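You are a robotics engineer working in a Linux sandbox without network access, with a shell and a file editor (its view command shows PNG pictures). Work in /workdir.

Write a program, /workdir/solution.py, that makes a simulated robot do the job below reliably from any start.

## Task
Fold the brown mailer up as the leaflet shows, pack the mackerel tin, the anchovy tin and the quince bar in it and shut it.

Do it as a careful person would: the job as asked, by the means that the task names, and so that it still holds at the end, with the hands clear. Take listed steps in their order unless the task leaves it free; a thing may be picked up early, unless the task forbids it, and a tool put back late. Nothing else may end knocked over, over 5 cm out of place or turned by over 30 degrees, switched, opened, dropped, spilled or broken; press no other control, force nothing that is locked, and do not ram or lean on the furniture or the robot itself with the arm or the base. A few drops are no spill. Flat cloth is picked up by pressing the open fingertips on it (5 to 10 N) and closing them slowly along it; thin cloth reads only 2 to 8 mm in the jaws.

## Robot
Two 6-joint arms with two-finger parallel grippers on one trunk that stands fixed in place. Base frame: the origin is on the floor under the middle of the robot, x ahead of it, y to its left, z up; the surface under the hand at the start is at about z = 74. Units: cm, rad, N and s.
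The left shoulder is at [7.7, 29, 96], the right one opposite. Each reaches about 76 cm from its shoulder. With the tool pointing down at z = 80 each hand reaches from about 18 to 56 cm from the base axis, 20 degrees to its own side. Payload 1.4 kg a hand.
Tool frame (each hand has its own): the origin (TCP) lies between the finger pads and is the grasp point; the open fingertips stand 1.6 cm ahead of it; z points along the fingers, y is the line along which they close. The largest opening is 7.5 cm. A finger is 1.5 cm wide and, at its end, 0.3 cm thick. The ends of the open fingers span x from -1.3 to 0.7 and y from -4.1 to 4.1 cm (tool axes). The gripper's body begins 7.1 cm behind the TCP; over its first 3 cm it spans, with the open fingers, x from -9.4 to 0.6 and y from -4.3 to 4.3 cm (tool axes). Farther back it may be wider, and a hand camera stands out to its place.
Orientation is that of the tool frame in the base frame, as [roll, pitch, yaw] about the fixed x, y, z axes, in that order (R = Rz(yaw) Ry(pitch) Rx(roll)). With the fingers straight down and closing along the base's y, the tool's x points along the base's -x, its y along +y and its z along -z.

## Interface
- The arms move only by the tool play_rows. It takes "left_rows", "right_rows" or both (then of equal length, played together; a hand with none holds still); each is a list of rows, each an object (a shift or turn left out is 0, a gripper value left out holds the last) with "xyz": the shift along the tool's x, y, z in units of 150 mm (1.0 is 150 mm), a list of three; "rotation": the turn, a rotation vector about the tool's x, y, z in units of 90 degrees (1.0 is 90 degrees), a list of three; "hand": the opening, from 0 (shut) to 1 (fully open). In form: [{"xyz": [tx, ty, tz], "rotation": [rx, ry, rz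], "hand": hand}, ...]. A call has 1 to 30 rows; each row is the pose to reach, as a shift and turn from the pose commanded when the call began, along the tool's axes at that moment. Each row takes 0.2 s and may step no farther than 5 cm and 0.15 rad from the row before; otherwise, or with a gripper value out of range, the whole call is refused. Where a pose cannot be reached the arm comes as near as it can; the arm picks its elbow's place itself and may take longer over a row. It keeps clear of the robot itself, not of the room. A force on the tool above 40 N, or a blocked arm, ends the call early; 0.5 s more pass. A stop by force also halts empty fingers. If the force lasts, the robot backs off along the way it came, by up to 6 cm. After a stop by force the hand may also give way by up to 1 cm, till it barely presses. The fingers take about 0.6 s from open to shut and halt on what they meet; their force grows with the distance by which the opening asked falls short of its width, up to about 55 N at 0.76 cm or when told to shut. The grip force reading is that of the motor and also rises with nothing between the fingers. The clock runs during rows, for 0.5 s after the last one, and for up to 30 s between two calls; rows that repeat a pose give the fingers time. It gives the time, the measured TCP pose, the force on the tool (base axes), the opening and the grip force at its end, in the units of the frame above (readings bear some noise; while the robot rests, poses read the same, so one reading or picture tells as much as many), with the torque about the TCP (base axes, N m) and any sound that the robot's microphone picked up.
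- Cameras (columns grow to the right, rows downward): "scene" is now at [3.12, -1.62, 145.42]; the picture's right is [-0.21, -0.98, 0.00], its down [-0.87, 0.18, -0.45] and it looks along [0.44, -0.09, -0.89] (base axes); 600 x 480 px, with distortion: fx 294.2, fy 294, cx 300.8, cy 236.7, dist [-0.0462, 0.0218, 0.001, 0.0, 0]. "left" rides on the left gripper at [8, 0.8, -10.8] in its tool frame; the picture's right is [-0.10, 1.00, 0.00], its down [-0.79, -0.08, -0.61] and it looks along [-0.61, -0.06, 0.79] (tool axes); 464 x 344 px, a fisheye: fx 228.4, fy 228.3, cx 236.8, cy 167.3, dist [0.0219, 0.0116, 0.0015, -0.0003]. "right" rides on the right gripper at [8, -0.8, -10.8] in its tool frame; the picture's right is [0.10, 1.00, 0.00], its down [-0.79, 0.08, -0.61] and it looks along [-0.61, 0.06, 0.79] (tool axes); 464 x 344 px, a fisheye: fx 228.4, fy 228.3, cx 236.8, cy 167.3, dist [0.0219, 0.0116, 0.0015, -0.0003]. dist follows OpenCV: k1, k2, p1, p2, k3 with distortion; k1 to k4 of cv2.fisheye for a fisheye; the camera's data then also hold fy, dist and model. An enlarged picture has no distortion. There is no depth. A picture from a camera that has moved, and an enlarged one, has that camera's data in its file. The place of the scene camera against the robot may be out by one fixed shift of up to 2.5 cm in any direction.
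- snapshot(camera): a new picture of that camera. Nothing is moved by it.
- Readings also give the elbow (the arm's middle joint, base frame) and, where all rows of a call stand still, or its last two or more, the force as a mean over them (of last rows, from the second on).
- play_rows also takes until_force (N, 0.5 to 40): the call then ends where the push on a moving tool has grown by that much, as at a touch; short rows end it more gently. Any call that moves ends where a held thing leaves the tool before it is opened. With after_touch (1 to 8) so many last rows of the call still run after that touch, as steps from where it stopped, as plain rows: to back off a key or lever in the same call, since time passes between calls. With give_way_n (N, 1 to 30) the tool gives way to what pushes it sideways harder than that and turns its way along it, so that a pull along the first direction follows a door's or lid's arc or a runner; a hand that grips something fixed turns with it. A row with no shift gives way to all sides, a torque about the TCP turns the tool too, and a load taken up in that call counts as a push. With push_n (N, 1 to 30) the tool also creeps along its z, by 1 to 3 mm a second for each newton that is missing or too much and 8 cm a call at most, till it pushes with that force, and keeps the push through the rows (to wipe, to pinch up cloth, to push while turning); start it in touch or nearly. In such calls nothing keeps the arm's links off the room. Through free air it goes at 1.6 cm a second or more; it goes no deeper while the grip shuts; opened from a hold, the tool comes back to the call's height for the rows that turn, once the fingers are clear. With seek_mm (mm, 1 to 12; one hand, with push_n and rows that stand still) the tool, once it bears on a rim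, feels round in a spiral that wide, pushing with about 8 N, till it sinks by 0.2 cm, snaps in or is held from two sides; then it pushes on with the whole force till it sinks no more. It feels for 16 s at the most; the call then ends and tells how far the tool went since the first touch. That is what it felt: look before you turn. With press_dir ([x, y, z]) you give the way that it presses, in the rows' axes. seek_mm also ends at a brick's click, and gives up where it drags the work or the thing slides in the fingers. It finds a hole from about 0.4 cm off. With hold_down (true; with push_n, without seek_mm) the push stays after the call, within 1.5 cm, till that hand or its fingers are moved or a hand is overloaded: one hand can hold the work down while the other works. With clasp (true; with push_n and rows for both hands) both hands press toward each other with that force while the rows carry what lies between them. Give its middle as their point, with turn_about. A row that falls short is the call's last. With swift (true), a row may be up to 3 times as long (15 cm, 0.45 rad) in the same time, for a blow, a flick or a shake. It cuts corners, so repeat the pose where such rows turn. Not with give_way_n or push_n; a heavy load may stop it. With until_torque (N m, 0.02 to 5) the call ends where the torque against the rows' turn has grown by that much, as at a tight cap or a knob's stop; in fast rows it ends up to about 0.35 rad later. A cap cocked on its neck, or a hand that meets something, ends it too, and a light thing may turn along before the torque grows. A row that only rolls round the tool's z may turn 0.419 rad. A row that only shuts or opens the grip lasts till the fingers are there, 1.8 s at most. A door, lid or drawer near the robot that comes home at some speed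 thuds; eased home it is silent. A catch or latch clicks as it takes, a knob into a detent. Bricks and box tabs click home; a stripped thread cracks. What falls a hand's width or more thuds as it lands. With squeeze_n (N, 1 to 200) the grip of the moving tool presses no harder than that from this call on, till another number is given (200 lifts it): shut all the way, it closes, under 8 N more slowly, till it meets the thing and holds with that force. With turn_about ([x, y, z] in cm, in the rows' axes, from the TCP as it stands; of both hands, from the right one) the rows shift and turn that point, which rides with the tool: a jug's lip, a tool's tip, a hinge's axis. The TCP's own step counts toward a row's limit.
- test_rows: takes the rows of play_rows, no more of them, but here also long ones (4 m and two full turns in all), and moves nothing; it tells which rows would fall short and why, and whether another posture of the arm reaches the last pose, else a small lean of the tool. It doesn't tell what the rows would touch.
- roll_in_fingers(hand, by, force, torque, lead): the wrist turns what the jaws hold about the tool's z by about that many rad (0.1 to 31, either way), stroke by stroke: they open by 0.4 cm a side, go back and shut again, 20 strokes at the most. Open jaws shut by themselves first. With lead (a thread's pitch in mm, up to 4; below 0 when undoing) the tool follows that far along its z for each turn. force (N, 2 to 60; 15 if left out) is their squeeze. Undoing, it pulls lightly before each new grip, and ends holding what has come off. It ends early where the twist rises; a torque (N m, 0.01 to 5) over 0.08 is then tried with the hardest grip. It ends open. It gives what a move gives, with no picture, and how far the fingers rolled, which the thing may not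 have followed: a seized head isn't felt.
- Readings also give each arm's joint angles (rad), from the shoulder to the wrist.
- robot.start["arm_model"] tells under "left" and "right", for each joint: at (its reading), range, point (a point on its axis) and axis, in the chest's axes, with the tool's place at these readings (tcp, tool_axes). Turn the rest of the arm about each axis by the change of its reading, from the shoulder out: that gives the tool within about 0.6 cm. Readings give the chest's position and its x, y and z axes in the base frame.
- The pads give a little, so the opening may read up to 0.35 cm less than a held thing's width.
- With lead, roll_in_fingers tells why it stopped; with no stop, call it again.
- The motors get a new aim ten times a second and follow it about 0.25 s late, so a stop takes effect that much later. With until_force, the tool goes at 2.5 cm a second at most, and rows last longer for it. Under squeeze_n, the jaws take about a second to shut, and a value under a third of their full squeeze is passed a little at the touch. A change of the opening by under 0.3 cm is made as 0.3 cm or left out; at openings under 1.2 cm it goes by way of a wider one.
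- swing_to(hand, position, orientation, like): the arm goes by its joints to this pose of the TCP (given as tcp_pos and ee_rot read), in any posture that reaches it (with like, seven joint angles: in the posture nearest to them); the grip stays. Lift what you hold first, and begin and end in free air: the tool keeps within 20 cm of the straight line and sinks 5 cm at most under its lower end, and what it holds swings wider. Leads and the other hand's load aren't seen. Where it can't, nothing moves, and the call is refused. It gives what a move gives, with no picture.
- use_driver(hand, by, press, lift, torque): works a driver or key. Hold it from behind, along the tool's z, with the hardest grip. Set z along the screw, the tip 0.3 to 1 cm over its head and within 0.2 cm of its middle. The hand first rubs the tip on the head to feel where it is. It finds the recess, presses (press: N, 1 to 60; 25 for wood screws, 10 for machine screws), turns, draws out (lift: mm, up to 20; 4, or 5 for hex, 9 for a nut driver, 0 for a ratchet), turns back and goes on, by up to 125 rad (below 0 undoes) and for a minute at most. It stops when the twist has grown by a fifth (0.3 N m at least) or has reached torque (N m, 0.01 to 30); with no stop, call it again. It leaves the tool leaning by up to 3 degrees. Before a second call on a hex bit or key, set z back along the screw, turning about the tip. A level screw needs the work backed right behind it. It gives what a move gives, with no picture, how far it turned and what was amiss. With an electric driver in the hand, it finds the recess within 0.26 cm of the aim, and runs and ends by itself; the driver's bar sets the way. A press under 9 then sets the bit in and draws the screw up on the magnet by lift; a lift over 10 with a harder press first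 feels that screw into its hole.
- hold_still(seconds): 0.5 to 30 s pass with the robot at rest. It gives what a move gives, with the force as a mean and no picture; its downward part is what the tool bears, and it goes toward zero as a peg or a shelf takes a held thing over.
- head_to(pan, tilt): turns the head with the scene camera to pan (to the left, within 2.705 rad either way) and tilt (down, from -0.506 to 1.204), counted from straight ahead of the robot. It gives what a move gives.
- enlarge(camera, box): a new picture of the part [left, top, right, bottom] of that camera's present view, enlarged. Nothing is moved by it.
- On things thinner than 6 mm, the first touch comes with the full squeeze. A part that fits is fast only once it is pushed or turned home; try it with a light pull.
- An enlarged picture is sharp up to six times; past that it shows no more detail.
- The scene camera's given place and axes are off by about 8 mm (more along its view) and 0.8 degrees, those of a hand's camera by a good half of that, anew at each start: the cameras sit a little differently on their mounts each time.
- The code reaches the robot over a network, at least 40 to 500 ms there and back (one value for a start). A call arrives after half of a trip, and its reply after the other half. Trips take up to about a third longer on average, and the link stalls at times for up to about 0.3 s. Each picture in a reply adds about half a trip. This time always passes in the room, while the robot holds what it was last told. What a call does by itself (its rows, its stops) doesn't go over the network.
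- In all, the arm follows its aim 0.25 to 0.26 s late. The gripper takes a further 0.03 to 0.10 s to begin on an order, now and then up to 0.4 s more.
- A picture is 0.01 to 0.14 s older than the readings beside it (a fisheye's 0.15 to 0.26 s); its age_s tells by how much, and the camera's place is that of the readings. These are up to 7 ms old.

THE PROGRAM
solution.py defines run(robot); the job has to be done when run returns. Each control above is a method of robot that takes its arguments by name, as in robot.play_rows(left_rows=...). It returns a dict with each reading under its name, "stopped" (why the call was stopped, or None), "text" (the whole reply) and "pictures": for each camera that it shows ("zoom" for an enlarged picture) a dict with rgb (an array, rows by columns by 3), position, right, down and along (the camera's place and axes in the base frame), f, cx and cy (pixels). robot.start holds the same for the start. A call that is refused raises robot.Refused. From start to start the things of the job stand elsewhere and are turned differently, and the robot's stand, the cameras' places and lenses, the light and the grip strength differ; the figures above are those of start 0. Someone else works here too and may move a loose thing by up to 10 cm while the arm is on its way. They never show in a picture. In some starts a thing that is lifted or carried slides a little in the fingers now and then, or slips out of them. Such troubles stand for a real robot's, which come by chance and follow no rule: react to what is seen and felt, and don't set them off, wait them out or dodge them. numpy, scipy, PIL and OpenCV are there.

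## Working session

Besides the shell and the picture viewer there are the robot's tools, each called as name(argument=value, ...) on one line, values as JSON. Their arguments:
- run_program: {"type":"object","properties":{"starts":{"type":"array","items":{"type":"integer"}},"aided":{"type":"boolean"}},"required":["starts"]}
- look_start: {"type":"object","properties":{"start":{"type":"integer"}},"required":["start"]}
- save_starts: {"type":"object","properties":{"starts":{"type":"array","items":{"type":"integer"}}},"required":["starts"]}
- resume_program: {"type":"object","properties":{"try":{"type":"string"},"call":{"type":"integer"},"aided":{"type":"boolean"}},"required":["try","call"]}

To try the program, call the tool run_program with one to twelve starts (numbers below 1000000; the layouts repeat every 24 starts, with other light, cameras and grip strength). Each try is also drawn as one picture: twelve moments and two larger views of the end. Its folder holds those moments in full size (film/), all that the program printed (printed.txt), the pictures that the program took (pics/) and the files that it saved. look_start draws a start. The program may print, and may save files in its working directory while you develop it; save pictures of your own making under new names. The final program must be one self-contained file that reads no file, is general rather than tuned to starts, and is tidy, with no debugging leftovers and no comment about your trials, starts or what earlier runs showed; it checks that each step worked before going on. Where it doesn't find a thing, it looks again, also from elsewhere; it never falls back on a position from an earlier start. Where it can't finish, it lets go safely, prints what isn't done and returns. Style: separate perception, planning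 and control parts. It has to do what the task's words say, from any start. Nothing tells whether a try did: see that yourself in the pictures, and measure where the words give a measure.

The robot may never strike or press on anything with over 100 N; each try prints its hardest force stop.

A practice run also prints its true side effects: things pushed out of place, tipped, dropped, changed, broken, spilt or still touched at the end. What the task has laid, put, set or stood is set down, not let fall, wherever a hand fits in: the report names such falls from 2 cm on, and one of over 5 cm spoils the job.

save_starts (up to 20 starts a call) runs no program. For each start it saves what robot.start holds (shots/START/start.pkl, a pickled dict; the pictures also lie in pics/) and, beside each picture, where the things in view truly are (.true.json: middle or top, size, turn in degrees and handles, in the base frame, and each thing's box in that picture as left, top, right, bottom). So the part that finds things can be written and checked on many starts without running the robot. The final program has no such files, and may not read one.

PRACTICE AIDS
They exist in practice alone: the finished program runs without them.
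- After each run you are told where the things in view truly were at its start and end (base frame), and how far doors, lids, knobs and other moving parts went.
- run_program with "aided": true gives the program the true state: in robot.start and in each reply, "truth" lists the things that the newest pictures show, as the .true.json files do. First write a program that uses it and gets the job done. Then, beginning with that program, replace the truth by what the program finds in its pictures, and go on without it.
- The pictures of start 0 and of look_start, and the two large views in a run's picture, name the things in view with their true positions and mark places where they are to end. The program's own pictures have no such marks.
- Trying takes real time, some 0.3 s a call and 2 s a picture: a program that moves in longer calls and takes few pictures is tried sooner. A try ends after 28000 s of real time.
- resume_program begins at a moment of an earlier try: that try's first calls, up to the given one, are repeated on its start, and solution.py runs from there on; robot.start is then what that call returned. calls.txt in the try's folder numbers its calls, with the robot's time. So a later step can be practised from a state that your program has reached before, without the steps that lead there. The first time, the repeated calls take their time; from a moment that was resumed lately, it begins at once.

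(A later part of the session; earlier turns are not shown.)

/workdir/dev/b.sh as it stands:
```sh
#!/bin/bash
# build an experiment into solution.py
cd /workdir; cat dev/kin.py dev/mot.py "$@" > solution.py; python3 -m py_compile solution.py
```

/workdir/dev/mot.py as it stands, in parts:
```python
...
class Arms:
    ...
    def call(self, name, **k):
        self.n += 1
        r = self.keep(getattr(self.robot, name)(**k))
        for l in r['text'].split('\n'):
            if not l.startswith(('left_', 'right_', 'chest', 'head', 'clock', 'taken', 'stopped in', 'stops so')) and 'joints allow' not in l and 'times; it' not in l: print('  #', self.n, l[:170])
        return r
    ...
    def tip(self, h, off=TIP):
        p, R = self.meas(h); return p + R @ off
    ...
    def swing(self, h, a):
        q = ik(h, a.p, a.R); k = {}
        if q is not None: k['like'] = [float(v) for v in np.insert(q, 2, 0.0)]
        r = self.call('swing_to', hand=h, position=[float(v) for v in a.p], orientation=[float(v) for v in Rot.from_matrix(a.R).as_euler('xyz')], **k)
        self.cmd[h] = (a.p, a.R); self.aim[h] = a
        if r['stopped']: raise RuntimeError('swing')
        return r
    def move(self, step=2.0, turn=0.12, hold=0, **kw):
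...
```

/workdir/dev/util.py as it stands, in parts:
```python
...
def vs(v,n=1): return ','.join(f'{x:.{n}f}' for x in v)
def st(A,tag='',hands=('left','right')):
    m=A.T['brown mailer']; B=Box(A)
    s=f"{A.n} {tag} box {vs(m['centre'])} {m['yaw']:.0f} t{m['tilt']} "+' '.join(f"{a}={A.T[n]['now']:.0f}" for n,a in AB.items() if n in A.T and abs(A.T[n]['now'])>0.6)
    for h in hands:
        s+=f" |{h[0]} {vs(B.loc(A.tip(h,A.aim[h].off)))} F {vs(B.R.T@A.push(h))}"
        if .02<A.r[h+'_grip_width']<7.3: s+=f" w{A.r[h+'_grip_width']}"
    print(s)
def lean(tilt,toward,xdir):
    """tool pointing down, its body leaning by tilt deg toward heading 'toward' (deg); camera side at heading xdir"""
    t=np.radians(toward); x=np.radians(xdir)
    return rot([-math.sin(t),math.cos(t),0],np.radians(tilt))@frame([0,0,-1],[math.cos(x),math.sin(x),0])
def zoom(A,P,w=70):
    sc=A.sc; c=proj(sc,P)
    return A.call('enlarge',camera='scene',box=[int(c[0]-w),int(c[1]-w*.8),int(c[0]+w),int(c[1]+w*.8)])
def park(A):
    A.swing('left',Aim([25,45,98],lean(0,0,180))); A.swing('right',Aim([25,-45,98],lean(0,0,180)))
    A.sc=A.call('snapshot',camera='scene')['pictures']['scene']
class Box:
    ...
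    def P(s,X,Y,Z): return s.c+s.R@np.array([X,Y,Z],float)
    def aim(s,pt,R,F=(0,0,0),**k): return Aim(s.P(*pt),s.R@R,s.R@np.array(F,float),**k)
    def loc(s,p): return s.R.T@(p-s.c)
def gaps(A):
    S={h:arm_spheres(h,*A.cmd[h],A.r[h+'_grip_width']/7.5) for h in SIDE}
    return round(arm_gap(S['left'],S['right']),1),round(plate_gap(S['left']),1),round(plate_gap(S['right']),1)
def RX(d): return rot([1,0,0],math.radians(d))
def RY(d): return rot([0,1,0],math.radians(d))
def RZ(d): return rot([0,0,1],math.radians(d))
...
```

resume_program(try="023_start4", call=22, aided=true)

```text
start 4: the program ran to its end; ended at 95 s after 17 calls; force stops 0; side effects: prize box is still touched; picture: runs/024_start4/film.png
truly, at the start (base frame, cm): brown mailer middle [41.0, 2.1, 74.1], turned -90.0 degrees; mackerel tin middle [31.1, 48.3, 75.0], turned -151.0 degrees; brown mailer inside top [41.4, 2.1, 74.3], turned -90.0 degrees; anchovy tin middle [63.3, 25.9, 74.9], turned 11.0 degrees; quince bar middle [45.6, -37.4, 74.9], turned 110.0 degrees; brown mailer right front ear middle [31.6, -10.7, 74.1], turned to -0.0 degrees (shut 90.0, open 0.0); brown mailer left front ear middle [31.7, 15.0, 74.1], turned to -0.0 degrees (shut 90.0, open 0.0); brown mailer front wall middle [31.5, 2.1, 74.1], turned to 0.0 degrees (shut 90.0, open 0.0); brown mailer left outer wall middle [41.1, 15.6, 74.1], turned to 0.0 degrees (shut 90.0, open 0.0); brown mailer left wall top middle [41.1, 19.1, 74.1], turned to 0.0 degrees (shut 90.0, open 0.0); brown mailer right outer wall middle [41.0, -11.4, 74.1], turned to 0.0 degrees (shut 90.0, open 0.0); brown mailer left inner wall middle [41.1, 22.5, 74.1], turned to 0.0 degrees (shut 90.0, open 0.0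); brown mailer right wall top middle [41.0, -14.9, 74.1], turned to 0.0 degrees (shut 90.0, open 0.0); brown mailer right inner wall middle [41.0, -18.3, 74.1], turned to 0.0 degrees (shut 90.0, open 0.0); brown mailer left back ear middle [50.5, 14.9, 74.1], turned to 0.0 degrees (shut 90.0, open 0.0); brown mailer right back ear middle [50.4, -10.8, 74.1], turned to 0.0 degrees (shut 90.0, open 0.0)
truly, at the end (base frame, cm): brown mailer middle [40.6, 1.9, 74.1], turned -90.0 degrees; mackerel tin middle [31.1, 48.3, 75.0], turned -151.0 degrees; brown mailer inside top [41.0, 1.9, 74.3], turned -90.0 degrees; anchovy tin middle [63.3, 25.9, 74.9], turned 11.0 degrees; quince bar middle [45.6, -37.4, 74.9], turned 110.0 degrees; brown mailer right front ear middle [31.2, -8.1, 77.0], turned to 89.6 degrees (shut 90.0, open 0.0); brown mailer front wall middle [31.1, 1.9, 74.1], turned to 0.0 degrees (shut 90.0, open 0.0); brown mailer right wall top middle [40.6, -15.1, 74.2], turned to -0.0 degrees (shut 90.0, open 0.0); brown mailer right outer wall middle [40.6, -11.6, 74.2], turned to 0.0 degrees (shut 90.0, open 0.0); brown mailer left outer wall middle [40.6, 15.4, 74.1], turned to 0.0 degrees (shut 90.0, open 0.0); brown mailer right inner wall middle [40.6, -18.5, 74.2], turned to -0.0 degrees (shut 90.0, open 0.0); brown mailer back wall middle [50.2, 1.9, 74.1], turned to -0.0 degrees (shut 90.0, open 0.0); brown mailer left front ear middle [31.1, 14.7, 74.2], turned to 0.0 degrees (shut 90.0, open 0.0); brown mailer left wall top middle [40.6, 18.9, 74.1], turned to -0.0 degrees (shut 90.0, open 0.0); brown mailer left back ear middle [50.0, 14.8, 74.2], turned to 0.0 degrees (shut 90.0, open 0.0); brown mailer left inner wall middle [40.6, 22.3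, 74.1], turned to -0.0 degrees (shut 90.0, open 0.0)
truly, parts that move: brown mailer right front ear turns from 90 (shut) to 0 (open) degrees: -0 at the start, -0 to 168.3 on the way, 89.6 at the end; brown mailer left front ear turns from 90 (shut) to 0 (open) degrees: -0 at the start, -0 to -0 on the way, 0 at the end; brown mailer front wall turns from 90 (shut) to 0 (open) degrees: 0 at the start, 0 to 0.1 on the way, 0 at the end; brown mailer left outer wall turns from 90 (shut) to 0 (open) degrees: 0 at the start, 0 to 0 on the way, 0 at the end; brown mailer left wall top turns from 90 (shut) to 0 (open) degrees: 0 at the start, 0 to 0 on the way, -0 at the end; brown mailer right outer wall turns from 90 (shut) to 0 (open) degrees: 0 at the start, 0 to 0 on the way, 0 at the end; brown mailer left inner wall turns from 90 (shut) to 0 (open) degrees: 0 at the start, 0 to 0 on the way, -0 at the end; brown mailer right wall top turns from 90 (shut) to 0 (open) degrees: 0 at the start, 0 to 0 on the way, -0 at the end
/workdir/runs/024_start4 True
4 70 box 40.6,1.9,74.1 -90 t0 rfe=90 |r 10.4,-8.8,6.6 F 0.4,0.2,-5.9
5 rel box 40.6,1.9,74.1 -90 t0 rfe=64
6 90 box 40.6,1.9,74.1 -90 t0 rfe=91 |r 10.1,-9.1,5.1 F -0.1,-0.5,-1.2
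7 rel box 40.6,1.9,74.1 -90 t0 rfe=50
8 110 box 40.6,1.9,74.1 -90 t0 rfe=107 |r 8.9,-9.2,4.6 F -0.6,-0.3,-0.2
9 rel box 40.6,1.9,74.1 -90 t0 rfe=56
10 130 box 40.6,1.9,74.1 -90 t0 rfe=128 |r 7.4,-9.1,4.1 F -0.8,-0.4,-0.8
11 rel box 40.6,1.9,74.1 -90 t0 rfe=66
12 150 box 40.6,1.9,74.1 -90 t0 rfe=147 |r 6.1,-9.0,3.2 F -1.1,-0.3,-2.7
13 rel box 40.6,1.9,74.1 -90 t0 rfe=78
14 170 box 40.6,1.9,74.1 -90 t0 rfe=168 |r 5.3,-8.9,1.6 F -0.8,-0.3,-2.9
15 rel box 40.6,1.9,74.1 -90 t0 rfe=90
16 25s box 40.6,1.9,74.1 -90 t0 rfe=90
```

```bash
cd /workdir
cat > dev/e1.py <<'E'
def run(robot):
    A=Arms(robot); park(A); B=Box(A)
    RH=lean(35,90,0)
    A.swing('right',B.aim((0,5,7),RH))
    A.move(right=B.aim((0,5,2),RH,g=0),squeeze_n=10)
    A.move(right=B.aim((0,5,.5),RH,[0,0,-5]),step=0.7)
    hp=B.loc(A.tip('right'))
    hold=lambda N:B.aim(hp,RH,[0,-N,-20])
    A.move(right=hold(0),step=0.7)
    R=lean(20,-90,0); k=-np.sign(R[1,1]); off=(0,k*3.85,1.6)
    f=lambda Y,Z,F=(0,0,0):B.aim((3.5,Y,Z),R,F,off=off)
    A.swing('left',f(-15,8)); A.call('snapshot',camera='scene')
    def arc(a,N,T=4,r=6.26):
        c,s=math.cos(math.radians(a)),math.sin(math.radians(a))
        return f(y0+r-r*c,z0+r*s,(0,N*c+T*s,-N*s+T*c))
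    for al,sd,yw,N in ((10,0,0,10),(15,0,0,10),(12,7,10,10),(12,-7,10,10),(12,7,-10,10),(12,-7,-10,10),(12,0,0,6),(12,0,0,14),(7,0,0,10)):
        R=RZ(yw)@RY(sd)@lean(al,-90,0)
        A.move(left=[f(-14.5,3),f(-13.8,1),f(-13.8,0,(0,0,-5))],right=hold(0),step=1.5); z0=B.loc(A.tip('left',off))[2]
        A.move(left=f(-12.7,z0,(0,N,-5)),right=hold(N*.7),step=.7); _,y0,z1=B.loc(A.tip('left',off))
        A.move(left=[arc(2,N),arc(8,N),arc(13,N)],step=3); st(A,(al,sd,yw,N,vs([z0,z1,y0])),['left'])
        y,z=B.loc(A.tip('left',off))[1:]
        A.move(left=[f(y,z),f(min(y,-12)-2,z+1.5)],right=hold(0),step=1); print('  rest',A.T['front wall']['now'])
        if A.T['front wall']['now']>4: break
E
dev/b.sh dev/util.py dev/e1.py
```

```text
(no output)
```

run_program(starts=[23], aided=true)

```text
start 23: the program ran to its end; ended at 96 s after 45 calls; force stops 0; side effects: prize box is still touched; prize box back is still touched; picture: runs/025_start23/film.png
truly, at the start (base frame, cm): brown mailer middle [43.9, 2.1, 74.1], turned 170.0 degrees; mackerel tin middle [63.2, 33.2, 75.0], turned 96.0 degrees; brown mailer inside top [43.8, 1.7, 74.3], turned 170.0 degrees; anchovy tin middle [47.4, 36.6, 74.9], turned -20.0 degrees; quince bar middle [51.7, -30.6, 74.9], turned 93.0 degrees; brown mailer right back ear middle [29.5, -4.8, 74.1], turned to 0.0 degrees (shut 90.0, open 0.0); brown mailer right lid wing middle [29.1, -14.6, 74.1], turned to 0.0 degrees (shut 90.0, open 0.0); brown mailer right front ear middle [32.9, 13.7, 74.1], turned to -0.0 degrees (shut 90.0, open 0.0); brown mailer back wall middle [42.2, -7.3, 74.1], turned to -0.0 degrees (shut 90.0, open 0.0); brown mailer lid middle [40.5, -16.5, 74.1], turned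 to 0.0 degrees (shut 90.0, open 0.0); brown mailer right outer wall middle [30.6, 4.5, 74.1], turned to -0.0 degrees (shut 90.0, open 0.0); brown mailer right wall top middle [27.2, 5.2, 74.1], turned to 0.0 degrees (shut 90.0, open 0.0); brown mailer right inner wall middle [23.8, 5.8, 74.1], turned to 0.0 degrees (shut 90.0, open 0.0); brown mailer front wall middle [45.6, 11.5, 74.1], turned to 0.0 degrees (shut 90.0, open 0.0); brown mailer tuck flap middle [38.8, -25.4, 74.1], turned to -0.0 degrees (shut 90.0, open 0.0); brown mailer left lid wing middle [51.8, -18.7, 74.1], turned to 0.0 degrees (shut 90.0, open 0.0)
truly, at the end (base frame, cm): brown mailer middle [43.8, 2.1, 74.2], turned 171.0 degrees; mackerel tin middle [63.2, 33.2, 75.0], turned 96.0 degrees; brown mailer inside top [43.7, 1.7, 74.3], turned 171.0 degrees; anchovy tin middle [47.4, 36.6, 74.9], turned -20.0 degrees; quince bar middle [51.7, -30.6, 74.9], turned 93.0 degrees; brown mailer back wall middle [42.2, -7.4, 74.1], turned to 0.0 degrees (shut 90.0, open 0.0); brown mailer front wall middle [45.3, 11.5, 74.2], turned to 0.9 degrees (shut 90.0, open 0.0); brown mailer right front ear middle [32.6, 13.4, 74.2], turned to 0.9 degrees (shut 90.0, open 0.0); brown mailer lid middle [40.7, -16.6, 74.2], turned to 0.0 degrees (shut 90.0, open 0.0); brown mailer left back ear middle [54.9, -9.3, 74.2], turned to 0.0 degrees (shut 90.0, open 0.0); brown mailer right back ear middle [29.6, -5.2, 74.2], turned to 0.0 degrees (shut 90.0, open 0.0); brown mailer right outer wall middle [30.4, 4.2, 74.2], turned to 0.3 degrees (shut 90.0, open 0.0); brown mailer left outer wall middle [57.1, -0.1, 74.2], turned to 0.3 degrees (shut 90.0, open 0.0); brown mailer left front ear middle [58.0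, 9.3, 74.2], turned to 0.4 degrees (shut 90.0, open 0.0); brown mailer left lid wing middle [52.1, -18.6, 74.2], turned to 0.0 degrees (shut 90.0, open 0.0); brown mailer right lid wing middle [29.3, -14.9, 74.2], turned to 0.0 degrees (shut 90.0, open 0.0)
truly, parts that move: brown mailer right back ear turns from 90 (shut) to 0 (open) degrees: 0 at the start, 0 to 0 on the way, 0 at the end; brown mailer right lid wing turns from 90 (shut) to 0 (open) degrees: 0 at the start, 0 to 0 on the way, 0 at the end; brown mailer right front ear turns from 90 (shut) to 0 (open) degrees: -0 at the start, -0 to 1.1 on the way, 0.9 at the end; brown mailer back wall turns from 90 (shut) to 0 (open) degrees: -0 at the start, -0 to 3.1 on the way, 0 at the end; brown mailer lid turns from 90 (shut) to 0 (open) degrees: 0 at the start, 0 to 0 on the way, 0 at the end; brown mailer right outer wall turns from 90 (shut) to 0 (open) degrees: -0 at the start, -0 to 0.5 on the way, 0.3 at the end; brown mailer right wall top turns from 90 (shut) to 0 (open) degrees: 0 at the start, 0 to 0 on the way, -0 at the end; brown mailer right inner wall turns from 90 (shut) to 0 (open) degrees: 0 at the start, 0 to 0 on the way, -0 at the end
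12 (10, 0, 0, 10, '0.0,0.1,-12.7') box 43.9,2.3,74.4 170 t2 F=1 B=2 |l 3.5,-12.4,1.0 F 0.0,10.3,3.6
  rest 1.1
16 (15, 0, 0, 10, '0.0,0.1,-12.6') box 43.9,2.2,74.5 170 t3 F=1 B=3 |l 3.5,-12.4,1.1 F -0.0,10.0,2.2
  rest 1.0
20 (12, 7, 10, 10, '-0.1,-0.1,-12.7') box 43.9,2.2,74.4 170 t2 F=1 B=2 |l 3.8,-12.5,0.8 F -0.0,10.1,3.8
  rest 0.8
24 (12, -7, 10, 10, '0.1,0.2,-12.6') box 43.9,2.2,74.4 170 t2 F=1 B=2 |l 3.1,-12.4,1.1 F 0.4,10.0,2.8
  rest 0.9
28 (12, 7, -10, 10, '-0.1,-0.0,-12.7') box 43.9,2.2,74.2 170 t0 rfe=1 |l 3.6,-6.7,1.7 F -0.3,0.3,3.2
  rest -0.4
32 (12, -7, -10, 10, '0.2,0.2,-12.7') box 43.9,2.2,74.4 170 t2 B=2 rfe=1 |l 3.1,-12.5,1.0 F 0.1,10.0,3.4
  rest 0.7
36 (12, 0, 0, 6, '-0.0,0.0,-12.7') box 43.8,2.2,74.5 170 t3 F=1 B=3 rfe=1 |l 3.4,-12.5,1.2 F 0.3,6.2,3.4
  rest 1.2
40 (12, 0, 0, 14, '0.0,0.1,-12.4') box 43.8,2.1,74.3 171 t2 F=1 B=2 rfe=1 |l 3.2,-12.3,0.6 F 0.4,13.6,3.7
  rest 1.0
44 (7, 0, 0, 10, '-0.0,0.0,-12.4') box 43.8,2.1,74.4 171 t2 F=1 B=2 rfe=1 |l 3.2,-12.4,0.8 F -0.0,10.3,4.1
  rest 0.9
```

```bash
cd /workdir; cat > dev/e1.py <<'E'
def run(robot):
    A=Arms(robot); park(A); B=Box(A)
    RH=lean(40,90,0)
    A.swing('right',B.aim((2,-1,7),RH))
    A.move(right=B.aim((2,-1,2),RH,g=0),squeeze_n=10)
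    A.move(right=B.aim((2,-1,.5),RH,[0,0,-5]),step=0.7)
    hp=B.loc(A.tip('right'))
    hold=lambda N:B.aim(hp,RH,[0,-N,-22])
    A.move(right=hold(0),step=0.7)
    R=lean(12,-90,0); k=-np.sign(R[1,1]); off=(0,k*3.85,1.6)
    f=lambda Y,Z,F=(0,0,0),tl=12:B.aim((3.5,Y,Z),lean(tl,-90,0),F,off=off)
    A.swing('left',f(-17,8)); A.call('snapshot',camera='scene')
    def arc(a,N,T=4,r=6.26):
        c,s=math.cos(math.radians(a)),math.sin(math.radians(a))
        return f(y0+r-r*c,z0+r*s,(0,N*c+T*s,-N*s+T*c),tl=12+max(0,a-15)*.4)
    N=12
    A.move(left=[f(-14.5,3),f(-13.8,1),f(-13.8,0,(0,0,-5))],right=hold(0),step=1.5); z0=B.loc(A.tip('left',off))[2]
    A.move(left=f(-12.7,z0,(0,N,-5)),right=hold(N*.7),step=.7); _,y0,z1=B.loc(A.tip('left',off))
    for a in (4,10,16,22,30,40,50,60):
        A.move(left=arc(a,N,5),step=3); st(A,(a,gaps(A)[0]),['left'])
        if B.loc(A.tip('left',off))[2]>1.5 and A.T['front wall']['now']<1: return
    y,z=B.loc(A.tip('left',off))[1:]
    A.move(left=[f(y,z,tl=30),f(y-4,z+1.5,tl=30)],right=hold(0),step=1); st(A,'rest')
E
dev/b.sh dev/util.py dev/e1.py
```

```text
(no output)
```

run_program(starts=[23], aided=true)

```text
start 23: the program ran to its end; ended at 24 s after 14 calls; force stops 0; side effects: prize box is still touched; picture: runs/026_start23/film.png
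truly, at the start (base frame, cm): brown mailer middle [43.9, 2.1, 74.1], turned 170.0 degrees; mackerel tin middle [63.2, 33.2, 75.0], turned 96.0 degrees; brown mailer inside top [43.8, 1.7, 74.3], turned 170.0 degrees; anchovy tin middle [47.4, 36.6, 74.9], turned -20.0 degrees; quince bar middle [51.7, -30.6, 74.9], turned 93.0 degrees; brown mailer right back ear middle [29.5, -4.8, 74.1], turned to 0.0 degrees (shut 90.0, open 0.0); brown mailer right lid wing middle [29.1, -14.6, 74.1], turned to 0.0 degrees (shut 90.0, open 0.0); brown mailer right front ear middle [32.9, 13.7, 74.1], turned to -0.0 degrees (shut 90.0, open 0.0); brown mailer back wall middle [42.2, -7.3, 74.1], turned to -0.0 degrees (shut 90.0, open 0.0); brown mailer lid middle [40.5, -16.5, 74.1], turned to 0.0 degrees (shut 90.0, open 0.0); brown mailer right outer wall middle [30.6, 4.5, 74.1], turned to -0.0 degrees (shut 90.0, open 0.0); brown mailer right wall top middle [27.2, 5.2, 74.1], turned to 0.0 degrees (shut 90.0, open 0.0); brown mailer right inner wall middle [23.8, 5.8, 74.1], turned to 0.0 degrees (shut 90.0, open 0.0); brown mailer front wall middle [45.6, 11.5, 74.1], turned to 0.0 degrees (shut 90.0, open 0.0); brown mailer tuck flap middle [38.8, -25.4, 74.1], turned to -0.0 degrees (shut 90.0, open 0.0); brown mailer left lid wing middle [51.8, -18.7, 74.1], turned to 0.0 degrees (shut 90.0, open 0.0)
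truly, at the end (base frame, cm): brown mailer middle [43.9, 2.1, 74.1], turned 170.0 degrees; mackerel tin middle [63.2, 33.2, 75.0], turned 96.0 degrees; brown mailer inside top [43.8, 1.7, 74.3], turned 170.0 degrees; anchovy tin middle [47.4, 36.6, 74.9], turned -20.0 degrees; quince bar middle [51.7, -30.6, 74.9], turned 93.0 degrees; brown mailer back wall middle [42.2, -7.3, 74.2], turned to 0.0 degrees (shut 90.0, open 0.0); brown mailer front wall middle [45.6, 11.5, 74.2], turned to 0.0 degrees (shut 90.0, open 0.0); brown mailer right outer wall middle [30.6, 4.6, 74.2], turned to 0.0 degrees (shut 90.0, open 0.0); brown mailer right front ear middle [32.9, 13.7, 74.2], turned to 0.0 degrees (shut 90.0, open 0.0); brown mailer right wall top middle [27.2, 5.2, 74.2], turned to -0.0 degrees (shut 90.0, open 0.0); brown mailer right back ear middle [29.6, -4.8, 74.2], turned to 0.0 degrees (shut 90.0, open 0.0); brown mailer left outer wall middle [57.2, -0.3, 74.2], turned to 0.0 degrees (shut 90.0, open 0.0); brown mailer right inner wall middle [23.8, 5.8, 74.2], turned to -0.0 degrees (shut 90.0, open 0.0); brown mailer left back ear middle [54.9, -9.4, 74.2], turned to 0.0 degrees (shut 90.0, open 0.0); brown mailer lid middle [40.5, -16.5, 74.2], turned to -0.0 degrees (shut 90.0, open 0.0); brown mailer left front ear middle [58.3, 9.1, 74.2], turned to 0.0 degrees (shut 90.0, open 0.0)
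truly, parts that move: brown mailer right back ear turns from 90 (shut) to 0 (open) degrees: 0 at the start, 0 to 0 on the way, 0 at the end; brown mailer right lid wing turns from 90 (shut) to 0 (open) degrees: 0 at the start, 0 to 0 on the way, 0 at the end; brown mailer right front ear turns from 90 (shut) to 0 (open) degrees: -0 at the start, -0 to -0 on the way, 0 at the end; brown mailer back wall turns from 90 (shut) to 0 (open) degrees: -0 at the start, -0 to -0 on the way, 0 at the end; brown mailer lid turns from 90 (shut) to 0 (open) degrees: 0 at the start, 0 to 0 on the way, -0 at the end; brown mailer right outer wall turns from 90 (shut) to 0 (open) degrees: -0 at the start, -0 to -0 on the way, 0 at the end; brown mailer right wall top turns from 90 (shut) to 0 (open) degrees: 0 at the start, 0 to 0 on the way, -0 at the end; brown mailer right inner wall turns from 90 (shut) to 0 (open) degrees: 0 at the start, 0 to 0 on the way, -0 at the end
12 (4, 3.5) box 43.9,2.1,74.1 170 t0 F=3 |l 3.4,-12.4,0.5 F -0.1,11.5,3.4
13 (10, 3.6) box 43.9,2.1,74.1 170 t0 F=6 |l 3.4,-12.4,0.8 F -0.2,11.8,3.3
14 (16, 3.8) box 43.9,2.1,74.1 170 t0  |l 4.1,-6.7,1.7 F -0.5,2.8,5.4
```

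```bash
cd /workdir
cat > dev/e1.py <<'E'
def run(robot):
    A=Arms(robot); park(A); B=Box(A)
    RH=lean(40,90,0)
    A.swing('right',B.aim((2,0,7),RH))
    A.move(right=B.aim((2,0,2),RH,g=0),squeeze_n=10)
    A.move(right=B.aim((2,0,.5),RH,[0,0,-5]),step=0.7)
    hp=B.loc(A.tip('right'))
    hold=lambda N:B.aim(hp,RH,[0,-N,-22])
    A.move(right=hold(0),step=0.7)
    R=lean(12,-90,0); k=-np.sign(R[1,1]); off=(0,k*3.85,1.6)
    f=lambda Y,Z,F=(0,0,0),tl=0:B.aim((3.5,Y,Z),RX(tl)@R,F,off=off)
    A.swing('left',f(-17,8)); A.call('snapshot',camera='scene')
    def arc(a,N,T=4,r=6.26):
        c,s=math.cos(math.radians(a)),math.sin(math.radians(a))
        return f(y0+r-r*c,z0+r*s,(0,N*c+T*s,-N*s+T*c),tl=max(0,a-15)*.4)
    for al,sd,yw,N in ((12,0,0,10),(12,7,10,10),(12,-7,-10,10),(6,0,0,12)):
        R=RZ(yw)@RY(sd)@lean(al,-90,0)
        A.move(left=[f(-14.5,3),f(-13.8,1),f(-13.8,0,(0,0,-5))],right=hold(0),step=1.5); z0=B.loc(A.tip('left',off))[2]
        A.move(left=f(-12.7,z0,(0,N,-5)),right=hold(N*.7),step=.7); _,y0,z1=B.loc(A.tip('left',off))
        A.move(left=[arc(a,N,5) for a in (2,15,30)]+[arc(45,N*.7,3),arc(60,N*.5,2)],step=4,turn=.14); st(A,(al,sd,yw,N),['left'])
        y,z=B.loc(A.tip('left',off))[1:]
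        A.move(left=[f(y,z,tl=18),f(min(y,-10)-4,z+1.5,tl=18)],right=hold(0),step=1); print('  rest',A.T['front wall']['now'])
        if A.T['front wall']['now']>4: break
E
dev/b.sh dev/util.py dev/e1.py
```

```text
(no output)
```

run_program(starts=[23], aided=true)

```text
start 23: the program ran to its end; ended at 46 s after 21 calls; force stops 0; side effects: prize box is still touched; picture: runs/027_start23/film.png
truly, at the start (base frame, cm): brown mailer middle [43.9, 2.1, 74.1], turned 170.0 degrees; mackerel tin middle [63.2, 33.2, 75.0], turned 96.0 degrees; brown mailer inside top [43.8, 1.7, 74.3], turned 170.0 degrees; anchovy tin middle [47.4, 36.6, 74.9], turned -20.0 degrees; quince bar middle [51.7, -30.6, 74.9], turned 93.0 degrees; brown mailer right back ear middle [29.5, -4.8, 74.1], turned to 0.0 degrees (shut 90.0, open 0.0); brown mailer right lid wing middle [29.1, -14.6, 74.1], turned to 0.0 degrees (shut 90.0, open 0.0); brown mailer right front ear middle [32.9, 13.7, 74.1], turned to -0.0 degrees (shut 90.0, open 0.0); brown mailer back wall middle [42.2, -7.3, 74.1], turned to -0.0 degrees (shut 90.0, open 0.0); brown mailer lid middle [40.5, -16.5, 74.1], turned to 0.0 degrees (shut 90.0, open 0.0); brown mailer right outer wall middle [30.6, 4.5, 74.1], turned to -0.0 degrees (shut 90.0, open 0.0); brown mailer right wall top middle [27.2, 5.2, 74.1], turned to 0.0 degrees (shut 90.0, open 0.0); brown mailer right inner wall middle [23.8, 5.8, 74.1], turned to 0.0 degrees (shut 90.0, open 0.0); brown mailer front wall middle [45.6, 11.5, 74.1], turned to 0.0 degrees (shut 90.0, open 0.0); brown mailer tuck flap middle [38.8, -25.4, 74.1], turned to -0.0 degrees (shut 90.0, open 0.0); brown mailer left lid wing middle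 [51.8, -18.7, 74.1], turned to 0.0 degrees (shut 90.0, open 0.0)
truly, at the end (base frame, cm): brown mailer middle [43.9, 2.2, 74.1], turned 170.0 degrees; mackerel tin middle [63.2, 33.2, 75.0], turned 96.0 degrees; brown mailer inside top [43.8, 1.8, 74.3], turned 170.0 degrees; anchovy tin middle [47.4, 36.6, 74.9], turned -20.0 degrees; quince bar middle [51.7, -30.6, 74.9], turned 93.0 degrees; brown mailer back wall middle [42.2, -7.3, 74.1], turned to 0.0 degrees (shut 90.0, open 0.0); brown mailer front wall middle [45.6, 11.5, 74.7], turned to 9.8 degrees (shut 90.0, open 0.0); brown mailer right front ear middle [32.9, 13.7, 74.7], turned to 0.0 degrees (shut 90.0, open 0.0); brown mailer right outer wall middle [30.6, 4.6, 74.2], turned to 0.0 degrees (shut 90.0, open 0.0); brown mailer right back ear middle [29.5, -4.8, 74.2], turned to 0.0 degrees (shut 90.0, open 0.0); brown mailer right wall top middle [27.2, 5.2, 74.2], turned to -0.0 degrees (shut 90.0, open 0.0); brown mailer left outer wall middle [57.2, -0.3, 74.1], turned to 0.0 degrees (shut 90.0, open 0.0); brown mailer left back ear middle [54.8, -9.4, 74.2], turned to 0.0 degrees (shut 90.0, open 0.0); brown mailer lid middle [40.5, -16.5, 74.1], turned to -0.0 degrees (shut 90.0, open 0.0); brown mailer right inner wall middle [23.8, 5.8, 74.2], turned to -0.0 degrees (shut 90.0, open 0.0); brown mailer left front ear middle [58.2, 9.1, 74.7], turned to -0.0 degrees (shut 90.0, open 0.0)
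truly, parts that move: brown mailer right back ear turns from 90 (shut) to 0 (open) degrees: 0 at the start, 0 to 0 on the way, 0 at the end; brown mailer right lid wing turns from 90 (shut) to 0 (open) degrees: 0 at the start, 0 to 0 on the way, 0 at the end; brown mailer right front ear turns from 90 (shut) to 0 (open) degrees: -0 at the start, -0 to -0 on the way, 0 at the end; brown mailer back wall turns from 90 (shut) to 0 (open) degrees: -0 at the start, -0 to -0 on the way, 0 at the end; brown mailer lid turns from 90 (shut) to 0 (open) degrees: 0 at the start, 0 to 0 on the way, -0 at the end; brown mailer right outer wall turns from 90 (shut) to 0 (open) degrees: -0 at the start, -0 to -0 on the way, 0 at the end; brown mailer right wall top turns from 90 (shut) to 0 (open) degrees: 0 at the start, 0 to 0 on the way, -0 at the end; brown mailer right inner wall turns from 90 (shut) to 0 (open) degrees: 0 at the start, 0 to 0 on the way, -0 at the end
12 (12, 0, 0, 10) box 43.9,2.2,74.1 170 t0  |l 3.7,-7.6,4.6 F 0.0,-0.3,2.0
  rest 0.0
16 (12, 7, 10, 10) box 43.9,2.2,74.1 170 t0 F=1 |l 4.3,-7.8,4.6 F -0.3,0.0,3.0
  rest 1.2
20 (12, -7, -10, 10) box 43.9,2.2,74.1 170 t0 F=30 |l 3.2,-11.9,3.3 F -0.3,8.1,3.7
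  rest 9.8
```

```bash
cd /workdir; cat > dev/e1.py <<'E'
def run(robot):
    A=Arms(robot); A.sc=A.call('snapshot',camera='scene')['pictures']['scene']; B=Box(A)
    RH=lean(40,90,0)
    A.swing('right',B.aim((2,2,4),RH)); A.move(right=[B.aim((2,3,2),RH),B.aim((2,3,.5),RH,[0,0,-5])],step=.7)
    hp=B.loc(A.tip('right'))
    hold=lambda N:B.aim(hp,RH,[0,-N,-22])
    A.move(right=hold(0),step=0.7)
    f=lambda Y,Z,F=(0,0,0),tl=45,**k:B.aim((3.5,Y,Z),lean(tl,-90,0),F,**k)
    A.swing('left',f(-17,6)); A.move(left=f(-15,2,g=0),squeeze_n=10)
    A.move(left=[f(-14,.3,(0,0,-1.5)),f(-11.5,.3,(0,2,-1.5))],step=.7); st(A,'under',['left'])
    def arc(a,r=4.8,T=0):
        c,s=math.cos(math.radians(a)),math.sin(math.radians(a))
        return f(-6.4-r*c-.4*s,.4+r*s-.3*c,(0,T*s,T*c),tl=np.interp(a,[90,160],[45,20]))
    last=15
    for top in (30,45,60,75,90,105,120,135,150,165):
        A.move(left=[arc(top,T=2)],right=hold(2),step=1.5,hold=2); st(A,(top,gaps(A)[0]),['left'])
    A.move(left=[arc(a) for a in range(150,40,-15)],right=hold(0),step=1.5); st(A,'rel',[])
    zoom(A,B.P(0,0,3),60)
E
dev/b.sh dev/util.py dev/e1.py
```

```text
(no output)
```

resume_program(try="027_start23", call=21, aided=true)

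```text
start 23: the program ran to its end; ended at 79 s after 19 calls; force stops 0; side effects: prize box is still touched; prize box front is still touched; picture: runs/028_start23/film.png
truly, at the start (base frame, cm): brown mailer middle [43.9, 2.1, 74.1], turned 170.0 degrees; mackerel tin middle [63.2, 33.2, 75.0], turned 96.0 degrees; brown mailer inside top [43.8, 1.7, 74.3], turned 170.0 degrees; anchovy tin middle [47.4, 36.6, 74.9], turned -20.0 degrees; quince bar middle [51.7, -30.6, 74.9], turned 93.0 degrees; brown mailer right back ear middle [29.5, -4.8, 74.1], turned to 0.0 degrees (shut 90.0, open 0.0); brown mailer right lid wing middle [29.1, -14.6, 74.1], turned to 0.0 degrees (shut 90.0, open 0.0); brown mailer right front ear middle [32.9, 13.7, 74.1], turned to -0.0 degrees (shut 90.0, open 0.0); brown mailer back wall middle [42.2, -7.3, 74.1], turned to -0.0 degrees (shut 90.0, open 0.0); brown mailer lid middle [40.5, -16.5, 74.1], turned to 0.0 degrees (shut 90.0, open 0.0); brown mailer right outer wall middle [30.6, 4.5, 74.1], turned to -0.0 degrees (shut 90.0, open 0.0); brown mailer right wall top middle [27.2, 5.2, 74.1], turned to 0.0 degrees (shut 90.0, open 0.0); brown mailer right inner wall middle [23.8, 5.8, 74.1], turned to 0.0 degrees (shut 90.0, open 0.0); brown mailer front wall middle [45.6, 11.5, 74.1], turned to 0.0 degrees (shut 90.0, open 0.0); brown mailer tuck flap middle [38.8, -25.4, 74.1], turned to -0.0 degrees (shut 90.0, open 0.0); brown mailer left lid wing middle [51.8, -18.7, 74.1], turned to 0.0 degrees (shut 90.0, open 0.0)
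truly, at the end (base frame, cm): brown mailer middle [43.8, 2.1, 74.1], turned 170.0 degrees; mackerel tin middle [63.2, 33.2, 75.0], turned 96.0 degrees; brown mailer inside top [43.8, 1.7, 74.3], turned 170.0 degrees; anchovy tin middle [47.4, 36.6, 74.9], turned -20.0 degrees; quince bar middle [51.7, -30.6, 74.9], turned 93.0 degrees; brown mailer front wall middle [45.4, 10.4, 76.5], turned to 48.5 degrees (shut 90.0, open 0.0); brown mailer back wall middle [42.1, -7.3, 74.1], turned to 0.0 degrees (shut 90.0, open 0.0); brown mailer right front ear middle [32.7, 12.7, 76.4], turned to -1.1 degrees (shut 90.0, open 0.0); brown mailer right back ear middle [29.5, -4.9, 74.2], turned to 0.0 degrees (shut 90.0, open 0.0); brown mailer right outer wall middle [30.6, 4.5, 74.2], turned to 0.0 degrees (shut 90.0, open 0.0); brown mailer lid middle [40.5, -16.5, 74.1], turned to -0.0 degrees (shut 90.0, open 0.0); brown mailer right wall top middle [27.1, 5.1, 74.2], turned to -0.0 degrees (shut 90.0, open 0.0); brown mailer left back ear middle [54.8, -9.5, 74.2], turned to 0.0 degrees (shut 90.0, open 0.0); brown mailer left outer wall middle [57.1, -0.3, 74.1], turned to 0.0 degrees (shut 90.0, open 0.0); brown mailer left front ear middle [58.0, 8.1, 76.4], turned to -1.1 degrees (shut 90.0, open 0.0); brown mailer right lid wing middle [29.1, -14.6, 74.2], turned to 0.0 degrees (shut 90.0, open 0.0)
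truly, parts that move: brown mailer right back ear turns from 90 (shut) to 0 (open) degrees: 0 at the start, 0 to 0 on the way, 0 at the end; brown mailer right lid wing turns from 90 (shut) to 0 (open) degrees: 0 at the start, 0 to 0 on the way, 0 at the end; brown mailer right front ear turns from 90 (shut) to 0 (open) degrees: -0 at the start, -5.8 to -0 on the way, -1.1 at the end; brown mailer back wall turns from 90 (shut) to 0 (open) degrees: -0 at the start, -0 to -0 on the way, 0 at the end; brown mailer lid turns from 90 (shut) to 0 (open) degrees: 0 at the start, 0 to 0 on the way, -0 at the end; brown mailer right outer wall turns from 90 (shut) to 0 (open) degrees: -0 at the start, -0 to -0 on the way, 0 at the end; brown mailer right wall top turns from 90 (shut) to 0 (open) degrees: 0 at the start, 0 to 0 on the way, -0 at the end; brown mailer right inner wall turns from 90 (shut) to 0 (open) degrees: 0 at the start, 0 to 0 on the way, -0 at the end
7 under box 43.8,2.1,74.1 170 t0 F=10 |l 2.7,-12.0,0.9 F 0.3,3.8,-2.9 w1.72
8 (30, 19.9) box 43.8,2.1,74.2 170 t0 F=28 |l 3.0,-11.2,2.8 F 1.0,2.7,-0.9 w0.47
9 (45, 19.2) box 43.8,2.1,74.2 170 t0 F=30 |l 3.0,-11.1,3.0 F 1.0,4.2,-1.1 w0.47
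10 (60, 18.4) box 43.8,2.1,74.1 170 t0 F=41 |l 3.0,-10.4,3.9 F 0.7,5.3,-1.3 w0.36
11 (75, 17.4) box 43.8,2.1,74.1 170 t0 F=49 |l 2.9,-9.8,4.4 F 0.1,7.4,-2.8 w0.31
12 (90, 16.2) box 43.8,2.1,74.1 170 t0 F=55 |l 3.0,-9.2,4.8 F -0.4,9.9,-4.7 w0.34
13 (105, 14.9) box 43.8,2.1,74.1 170 t0 F=72 |l 3.0,-7.8,5.4 F -0.7,9.3,-5.9 w0.47
14 (120, 13.6) box 43.8,2.1,74.1 170 t0 F=90 |l 3.0,-6.0,5.7 F -0.3,7.8,-7.3 w0.65
15 (135, 12.5) box 43.8,2.1,74.1 170 t0 F=111 |l 3.1,-4.1,5.3 F -0.3,5.1,-6.9 w0.81
16 (150, 11.6) box 43.8,2.1,74.1 170 t0 F=130 |l 3.1,-2.7,4.4 F 0.0,3.0,-6.8 w0.88
17 (165, 11.2) box 43.8,2.1,74.1 170 t0 F=138 lfe=-6 rfe=-6 |l 3.1,-2.2,3.9 F -0.3,3.3,-10.2 w0.91
18 rel box 43.8,2.1,74.1 170 t0 F=48 lfe=-1 rfe=-1
```

```bash
cd /workdir; tail -3 runs/028_start23/calls.txt; cat > dev/e1.py <<'E'
def run(robot):
    A=Arms(robot); A.sc=A.call('snapshot',camera='scene')['pictures']['scene']; B=Box(A)
    f=lambda Y,Z,F=(0,0,0),tl=45,**k:B.aim((3.5,Y,Z),lean(tl,-90,0),F,**k)
    st(A,'now')
    A.swing('left',f(-16,4)); st(A,'free',['left']); A.move(left=f(-14,2,g=0),squeeze_n=40)
    def arc(a,r=4.3,T=0):
        c,s=math.cos(math.radians(a)),math.sin(math.radians(a))
        return f(-6.4-r*c-.4*s,.4+r*s-.3*c,(0,T*s,T*c),tl=np.interp(a,[90,160],[45,20]))
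    for top,T,wait in ((140,8,10),(165,9,0),(175,14,0)):
        A.move(left=[arc(a,T=T*min(1,a/100)) for a in range(30,top,15)]+[arc(top,T=T)],step=2,hold=2); st(A,top,['left'])
        if wait: A.call('hold_still',seconds=wait); st(A,'wait',['left'])
        A.move(left=[arc(a) for a in range(135,40,-15)]+[f(-14,2)],step=2); st(A,'rel',[])
    zoom(A,B.P(0,0,3),60)
E
dev/b.sh dev/util.py dev/e1.py
```

```text
38 75.4 s play_rows
39 78.0 s play_rows
40 78.3 s enlarge
```

resume_program(try="028_start23", call=39, aided=true)

```text
start 23: the program crashed; ended at 80 s after 2 calls; force stops 0; side effects: prize box is still touched; picture: runs/029_start23/film.png
truly, at the start (base frame, cm): brown mailer middle [43.9, 2.1, 74.1], turned 170.0 degrees; mackerel tin middle [63.2, 33.2, 75.0], turned 96.0 degrees; brown mailer inside top [43.8, 1.7, 74.3], turned 170.0 degrees; anchovy tin middle [47.4, 36.6, 74.9], turned -20.0 degrees; quince bar middle [51.7, -30.6, 74.9], turned 93.0 degrees; brown mailer right back ear middle [29.5, -4.8, 74.1], turned to 0.0 degrees (shut 90.0, open 0.0); brown mailer right lid wing middle [29.1, -14.6, 74.1], turned to 0.0 degrees (shut 90.0, open 0.0); brown mailer right front ear middle [32.9, 13.7, 74.1], turned to -0.0 degrees (shut 90.0, open 0.0); brown mailer back wall middle [42.2, -7.3, 74.1], turned to -0.0 degrees (shut 90.0, open 0.0); brown mailer lid middle [40.5, -16.5, 74.1], turned to 0.0 degrees (shut 90.0, open 0.0); brown mailer right outer wall middle [30.6, 4.5, 74.1], turned to -0.0 degrees (shut 90.0, open 0.0); brown mailer right wall top middle [27.2, 5.2, 74.1], turned to 0.0 degrees (shut 90.0, open 0.0); brown mailer right inner wall middle [23.8, 5.8, 74.1], turned to 0.0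 degrees (shut 90.0, open 0.0); brown mailer front wall middle [45.6, 11.5, 74.1], turned to 0.0 degrees (shut 90.0, open 0.0); brown mailer tuck flap middle [38.8, -25.4, 74.1], turned to -0.0 degrees (shut 90.0, open 0.0); brown mailer left lid wing middle [51.8, -18.7, 74.1], turned to 0.0 degrees (shut 90.0, open 0.0)
truly, at the end (base frame, cm): brown mailer middle [43.8, 2.3, 74.1], turned 170.0 degrees; mackerel tin middle [63.2, 33.2, 75.0], turned 96.0 degrees; brown mailer inside top [43.7, 1.9, 74.3], turned 170.0 degrees; anchovy tin middle [47.4, 36.6, 74.9], turned -20.0 degrees; quince bar middle [51.7, -30.6, 74.9], turned 93.0 degrees; brown mailer back wall middle [42.2, -7.2, 74.2], turned to 0.0 degrees (shut 90.0, open 0.0); brown mailer front wall middle [45.2, 10.2, 76.8], turned to 58.2 degrees (shut 90.0, open 0.0); brown mailer right back ear middle [29.5, -4.8, 74.2], turned to 0.0 degrees (shut 90.0, open 0.0); brown mailer right front ear middle [32.5, 12.4, 76.7], turned to -1.1 degrees (shut 90.0, open 0.0); brown mailer right outer wall middle [30.5, 4.6, 74.2], turned to 0.1 degrees (shut 90.0, open 0.0); brown mailer lid middle [40.6, -16.4, 74.2], turned to -0.0 degrees (shut 90.0, open 0.0); brown mailer right wall top middle [27.1, 5.2, 74.2], turned to -0.0 degrees (shut 90.0, open 0.0); brown mailer left back ear middle [54.9, -9.2, 74.2], turned to 0.0 degrees (shut 90.0, open 0.0); brown mailer left outer wall middle [57.1, -0.1, 74.2], turned to 0.0 degrees (shut 90.0, open 0.0); brown mailer right lid wing middle [29.2, -14.5, 74.2], turned to 0.0 degrees (shut 90.0, open 0.0); brown mailer left front ear middle [57.9, 8.0, 76.7], turned to -1.1 degrees (shut 90.0, open 0.0)
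truly, parts that move: brown mailer right back ear turns from 90 (shut) to 0 (open) degrees: 0 at the start, 0 to 0 on the way, 0 at the end; brown mailer right lid wing turns from 90 (shut) to 0 (open) degrees: 0 at the start, 0 to 0 on the way, 0 at the end; brown mailer right front ear turns from 90 (shut) to 0 (open) degrees: -0 at the start, -5.8 to -0 on the way, -1.1 at the end; brown mailer back wall turns from 90 (shut) to 0 (open) degrees: -0 at the start, -0 to -0 on the way, 0 at the end; brown mailer lid turns from 90 (shut) to 0 (open) degrees: 0 at the start, 0 to 0 on the way, -0 at the end; brown mailer right outer wall turns from 90 (shut) to 0 (open) degrees: -0 at the start, -0 to 0.1 on the way, 0.1 at the end; brown mailer right wall top turns from 90 (shut) to 0 (open) degrees: 0 at the start, 0 to 0 on the way, -0 at the end; brown mailer right inner wall turns from 90 (shut) to 0 (open) degrees: 0 at the start, 0 to 0 on the way, -0 at the end
1 now box 43.8,2.1,74.1 170 t0 F=48 lfe=-1 rfe=-1 |l 3.0,-10.2,4.4 F 0.0,0.0,0.0 w0.36 |r 2.5,3.8,-0.3 F 0.0,0.0,0.0
  # 2 stopped (left hand): the held thing left the tool; the commanded pose is now the measured one
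Traceback (most recent call last):
  File "solution.py", line 232, in run
    A.swing('left',f(-16,4)); st(A,'free',['left']); A.move(left=f(-14,2,g=0),squeeze_n=40)
    ~~~~~~~^^^^^^^^^^^^^^^^^
  File "solution.py", line 156, in swing
    if r['stopped']: raise RuntimeError('swing')
                     ^^^^^^^^^^^^^^^^^^^^^^^^^^^
RuntimeError: swing
```

```bash
cd /workdir; cat > dev/e1.py <<'E'
def run(robot):
    A=Arms(robot); A.sc=A.call('snapshot',camera='scene')['pictures']['scene']; B=Box(A)
    RH=lean(40,90,0)
    A.swing('right',B.aim((2,2,4),RH)); A.move(right=[B.aim((2,3,2),RH),B.aim((2,3,.5),RH,[0,0,-5])],step=.7)
    hp=B.loc(A.tip('right'))
    hold=lambda N:B.aim(hp,RH,[0,-N,-22])
    A.move(right=hold(0),step=0.7)
    f=lambda Y,Z,F=(0,0,0),tl=45,**k:B.aim((3.5,Y,Z),lean(tl,-90,0),F,**k)
    A.swing('left',f(-17,6)); A.move(left=f(-17,6,g=0),squeeze_n=200,hold=4)
    A.move(left=[f(-15,2),f(-14,.3,(0,0,-1.5)),f(-11.5,.3,(0,2,-1.5))],step=.7); st(A,'under',['left'])
    def arc(a,r=4.5,T=0):
        c,s=math.cos(math.radians(a)),math.sin(math.radians(a))
        return f(-6.4-r*c-.4*s,.4+r*s-.3*c,(0,T*s,T*c),tl=np.interp(a,[90,160],[45,20]))
    for top in (30,60,90,120,135,150,165,175):
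        A.move(left=[arc(a,T=2) for a in range(30,top,15)]+[arc(top,T=3)],step=2,hold=2); st(A,top,['left'])
        if top>=90: A.move(left=[arc(a) for a in range(top-15,29,-15)],step=2); st(A,'rel',[])
    zoom(A,B.P(0,0,3),60)
E
dev/b.sh dev/util.py dev/e1.py
```

```text
(no output)
```

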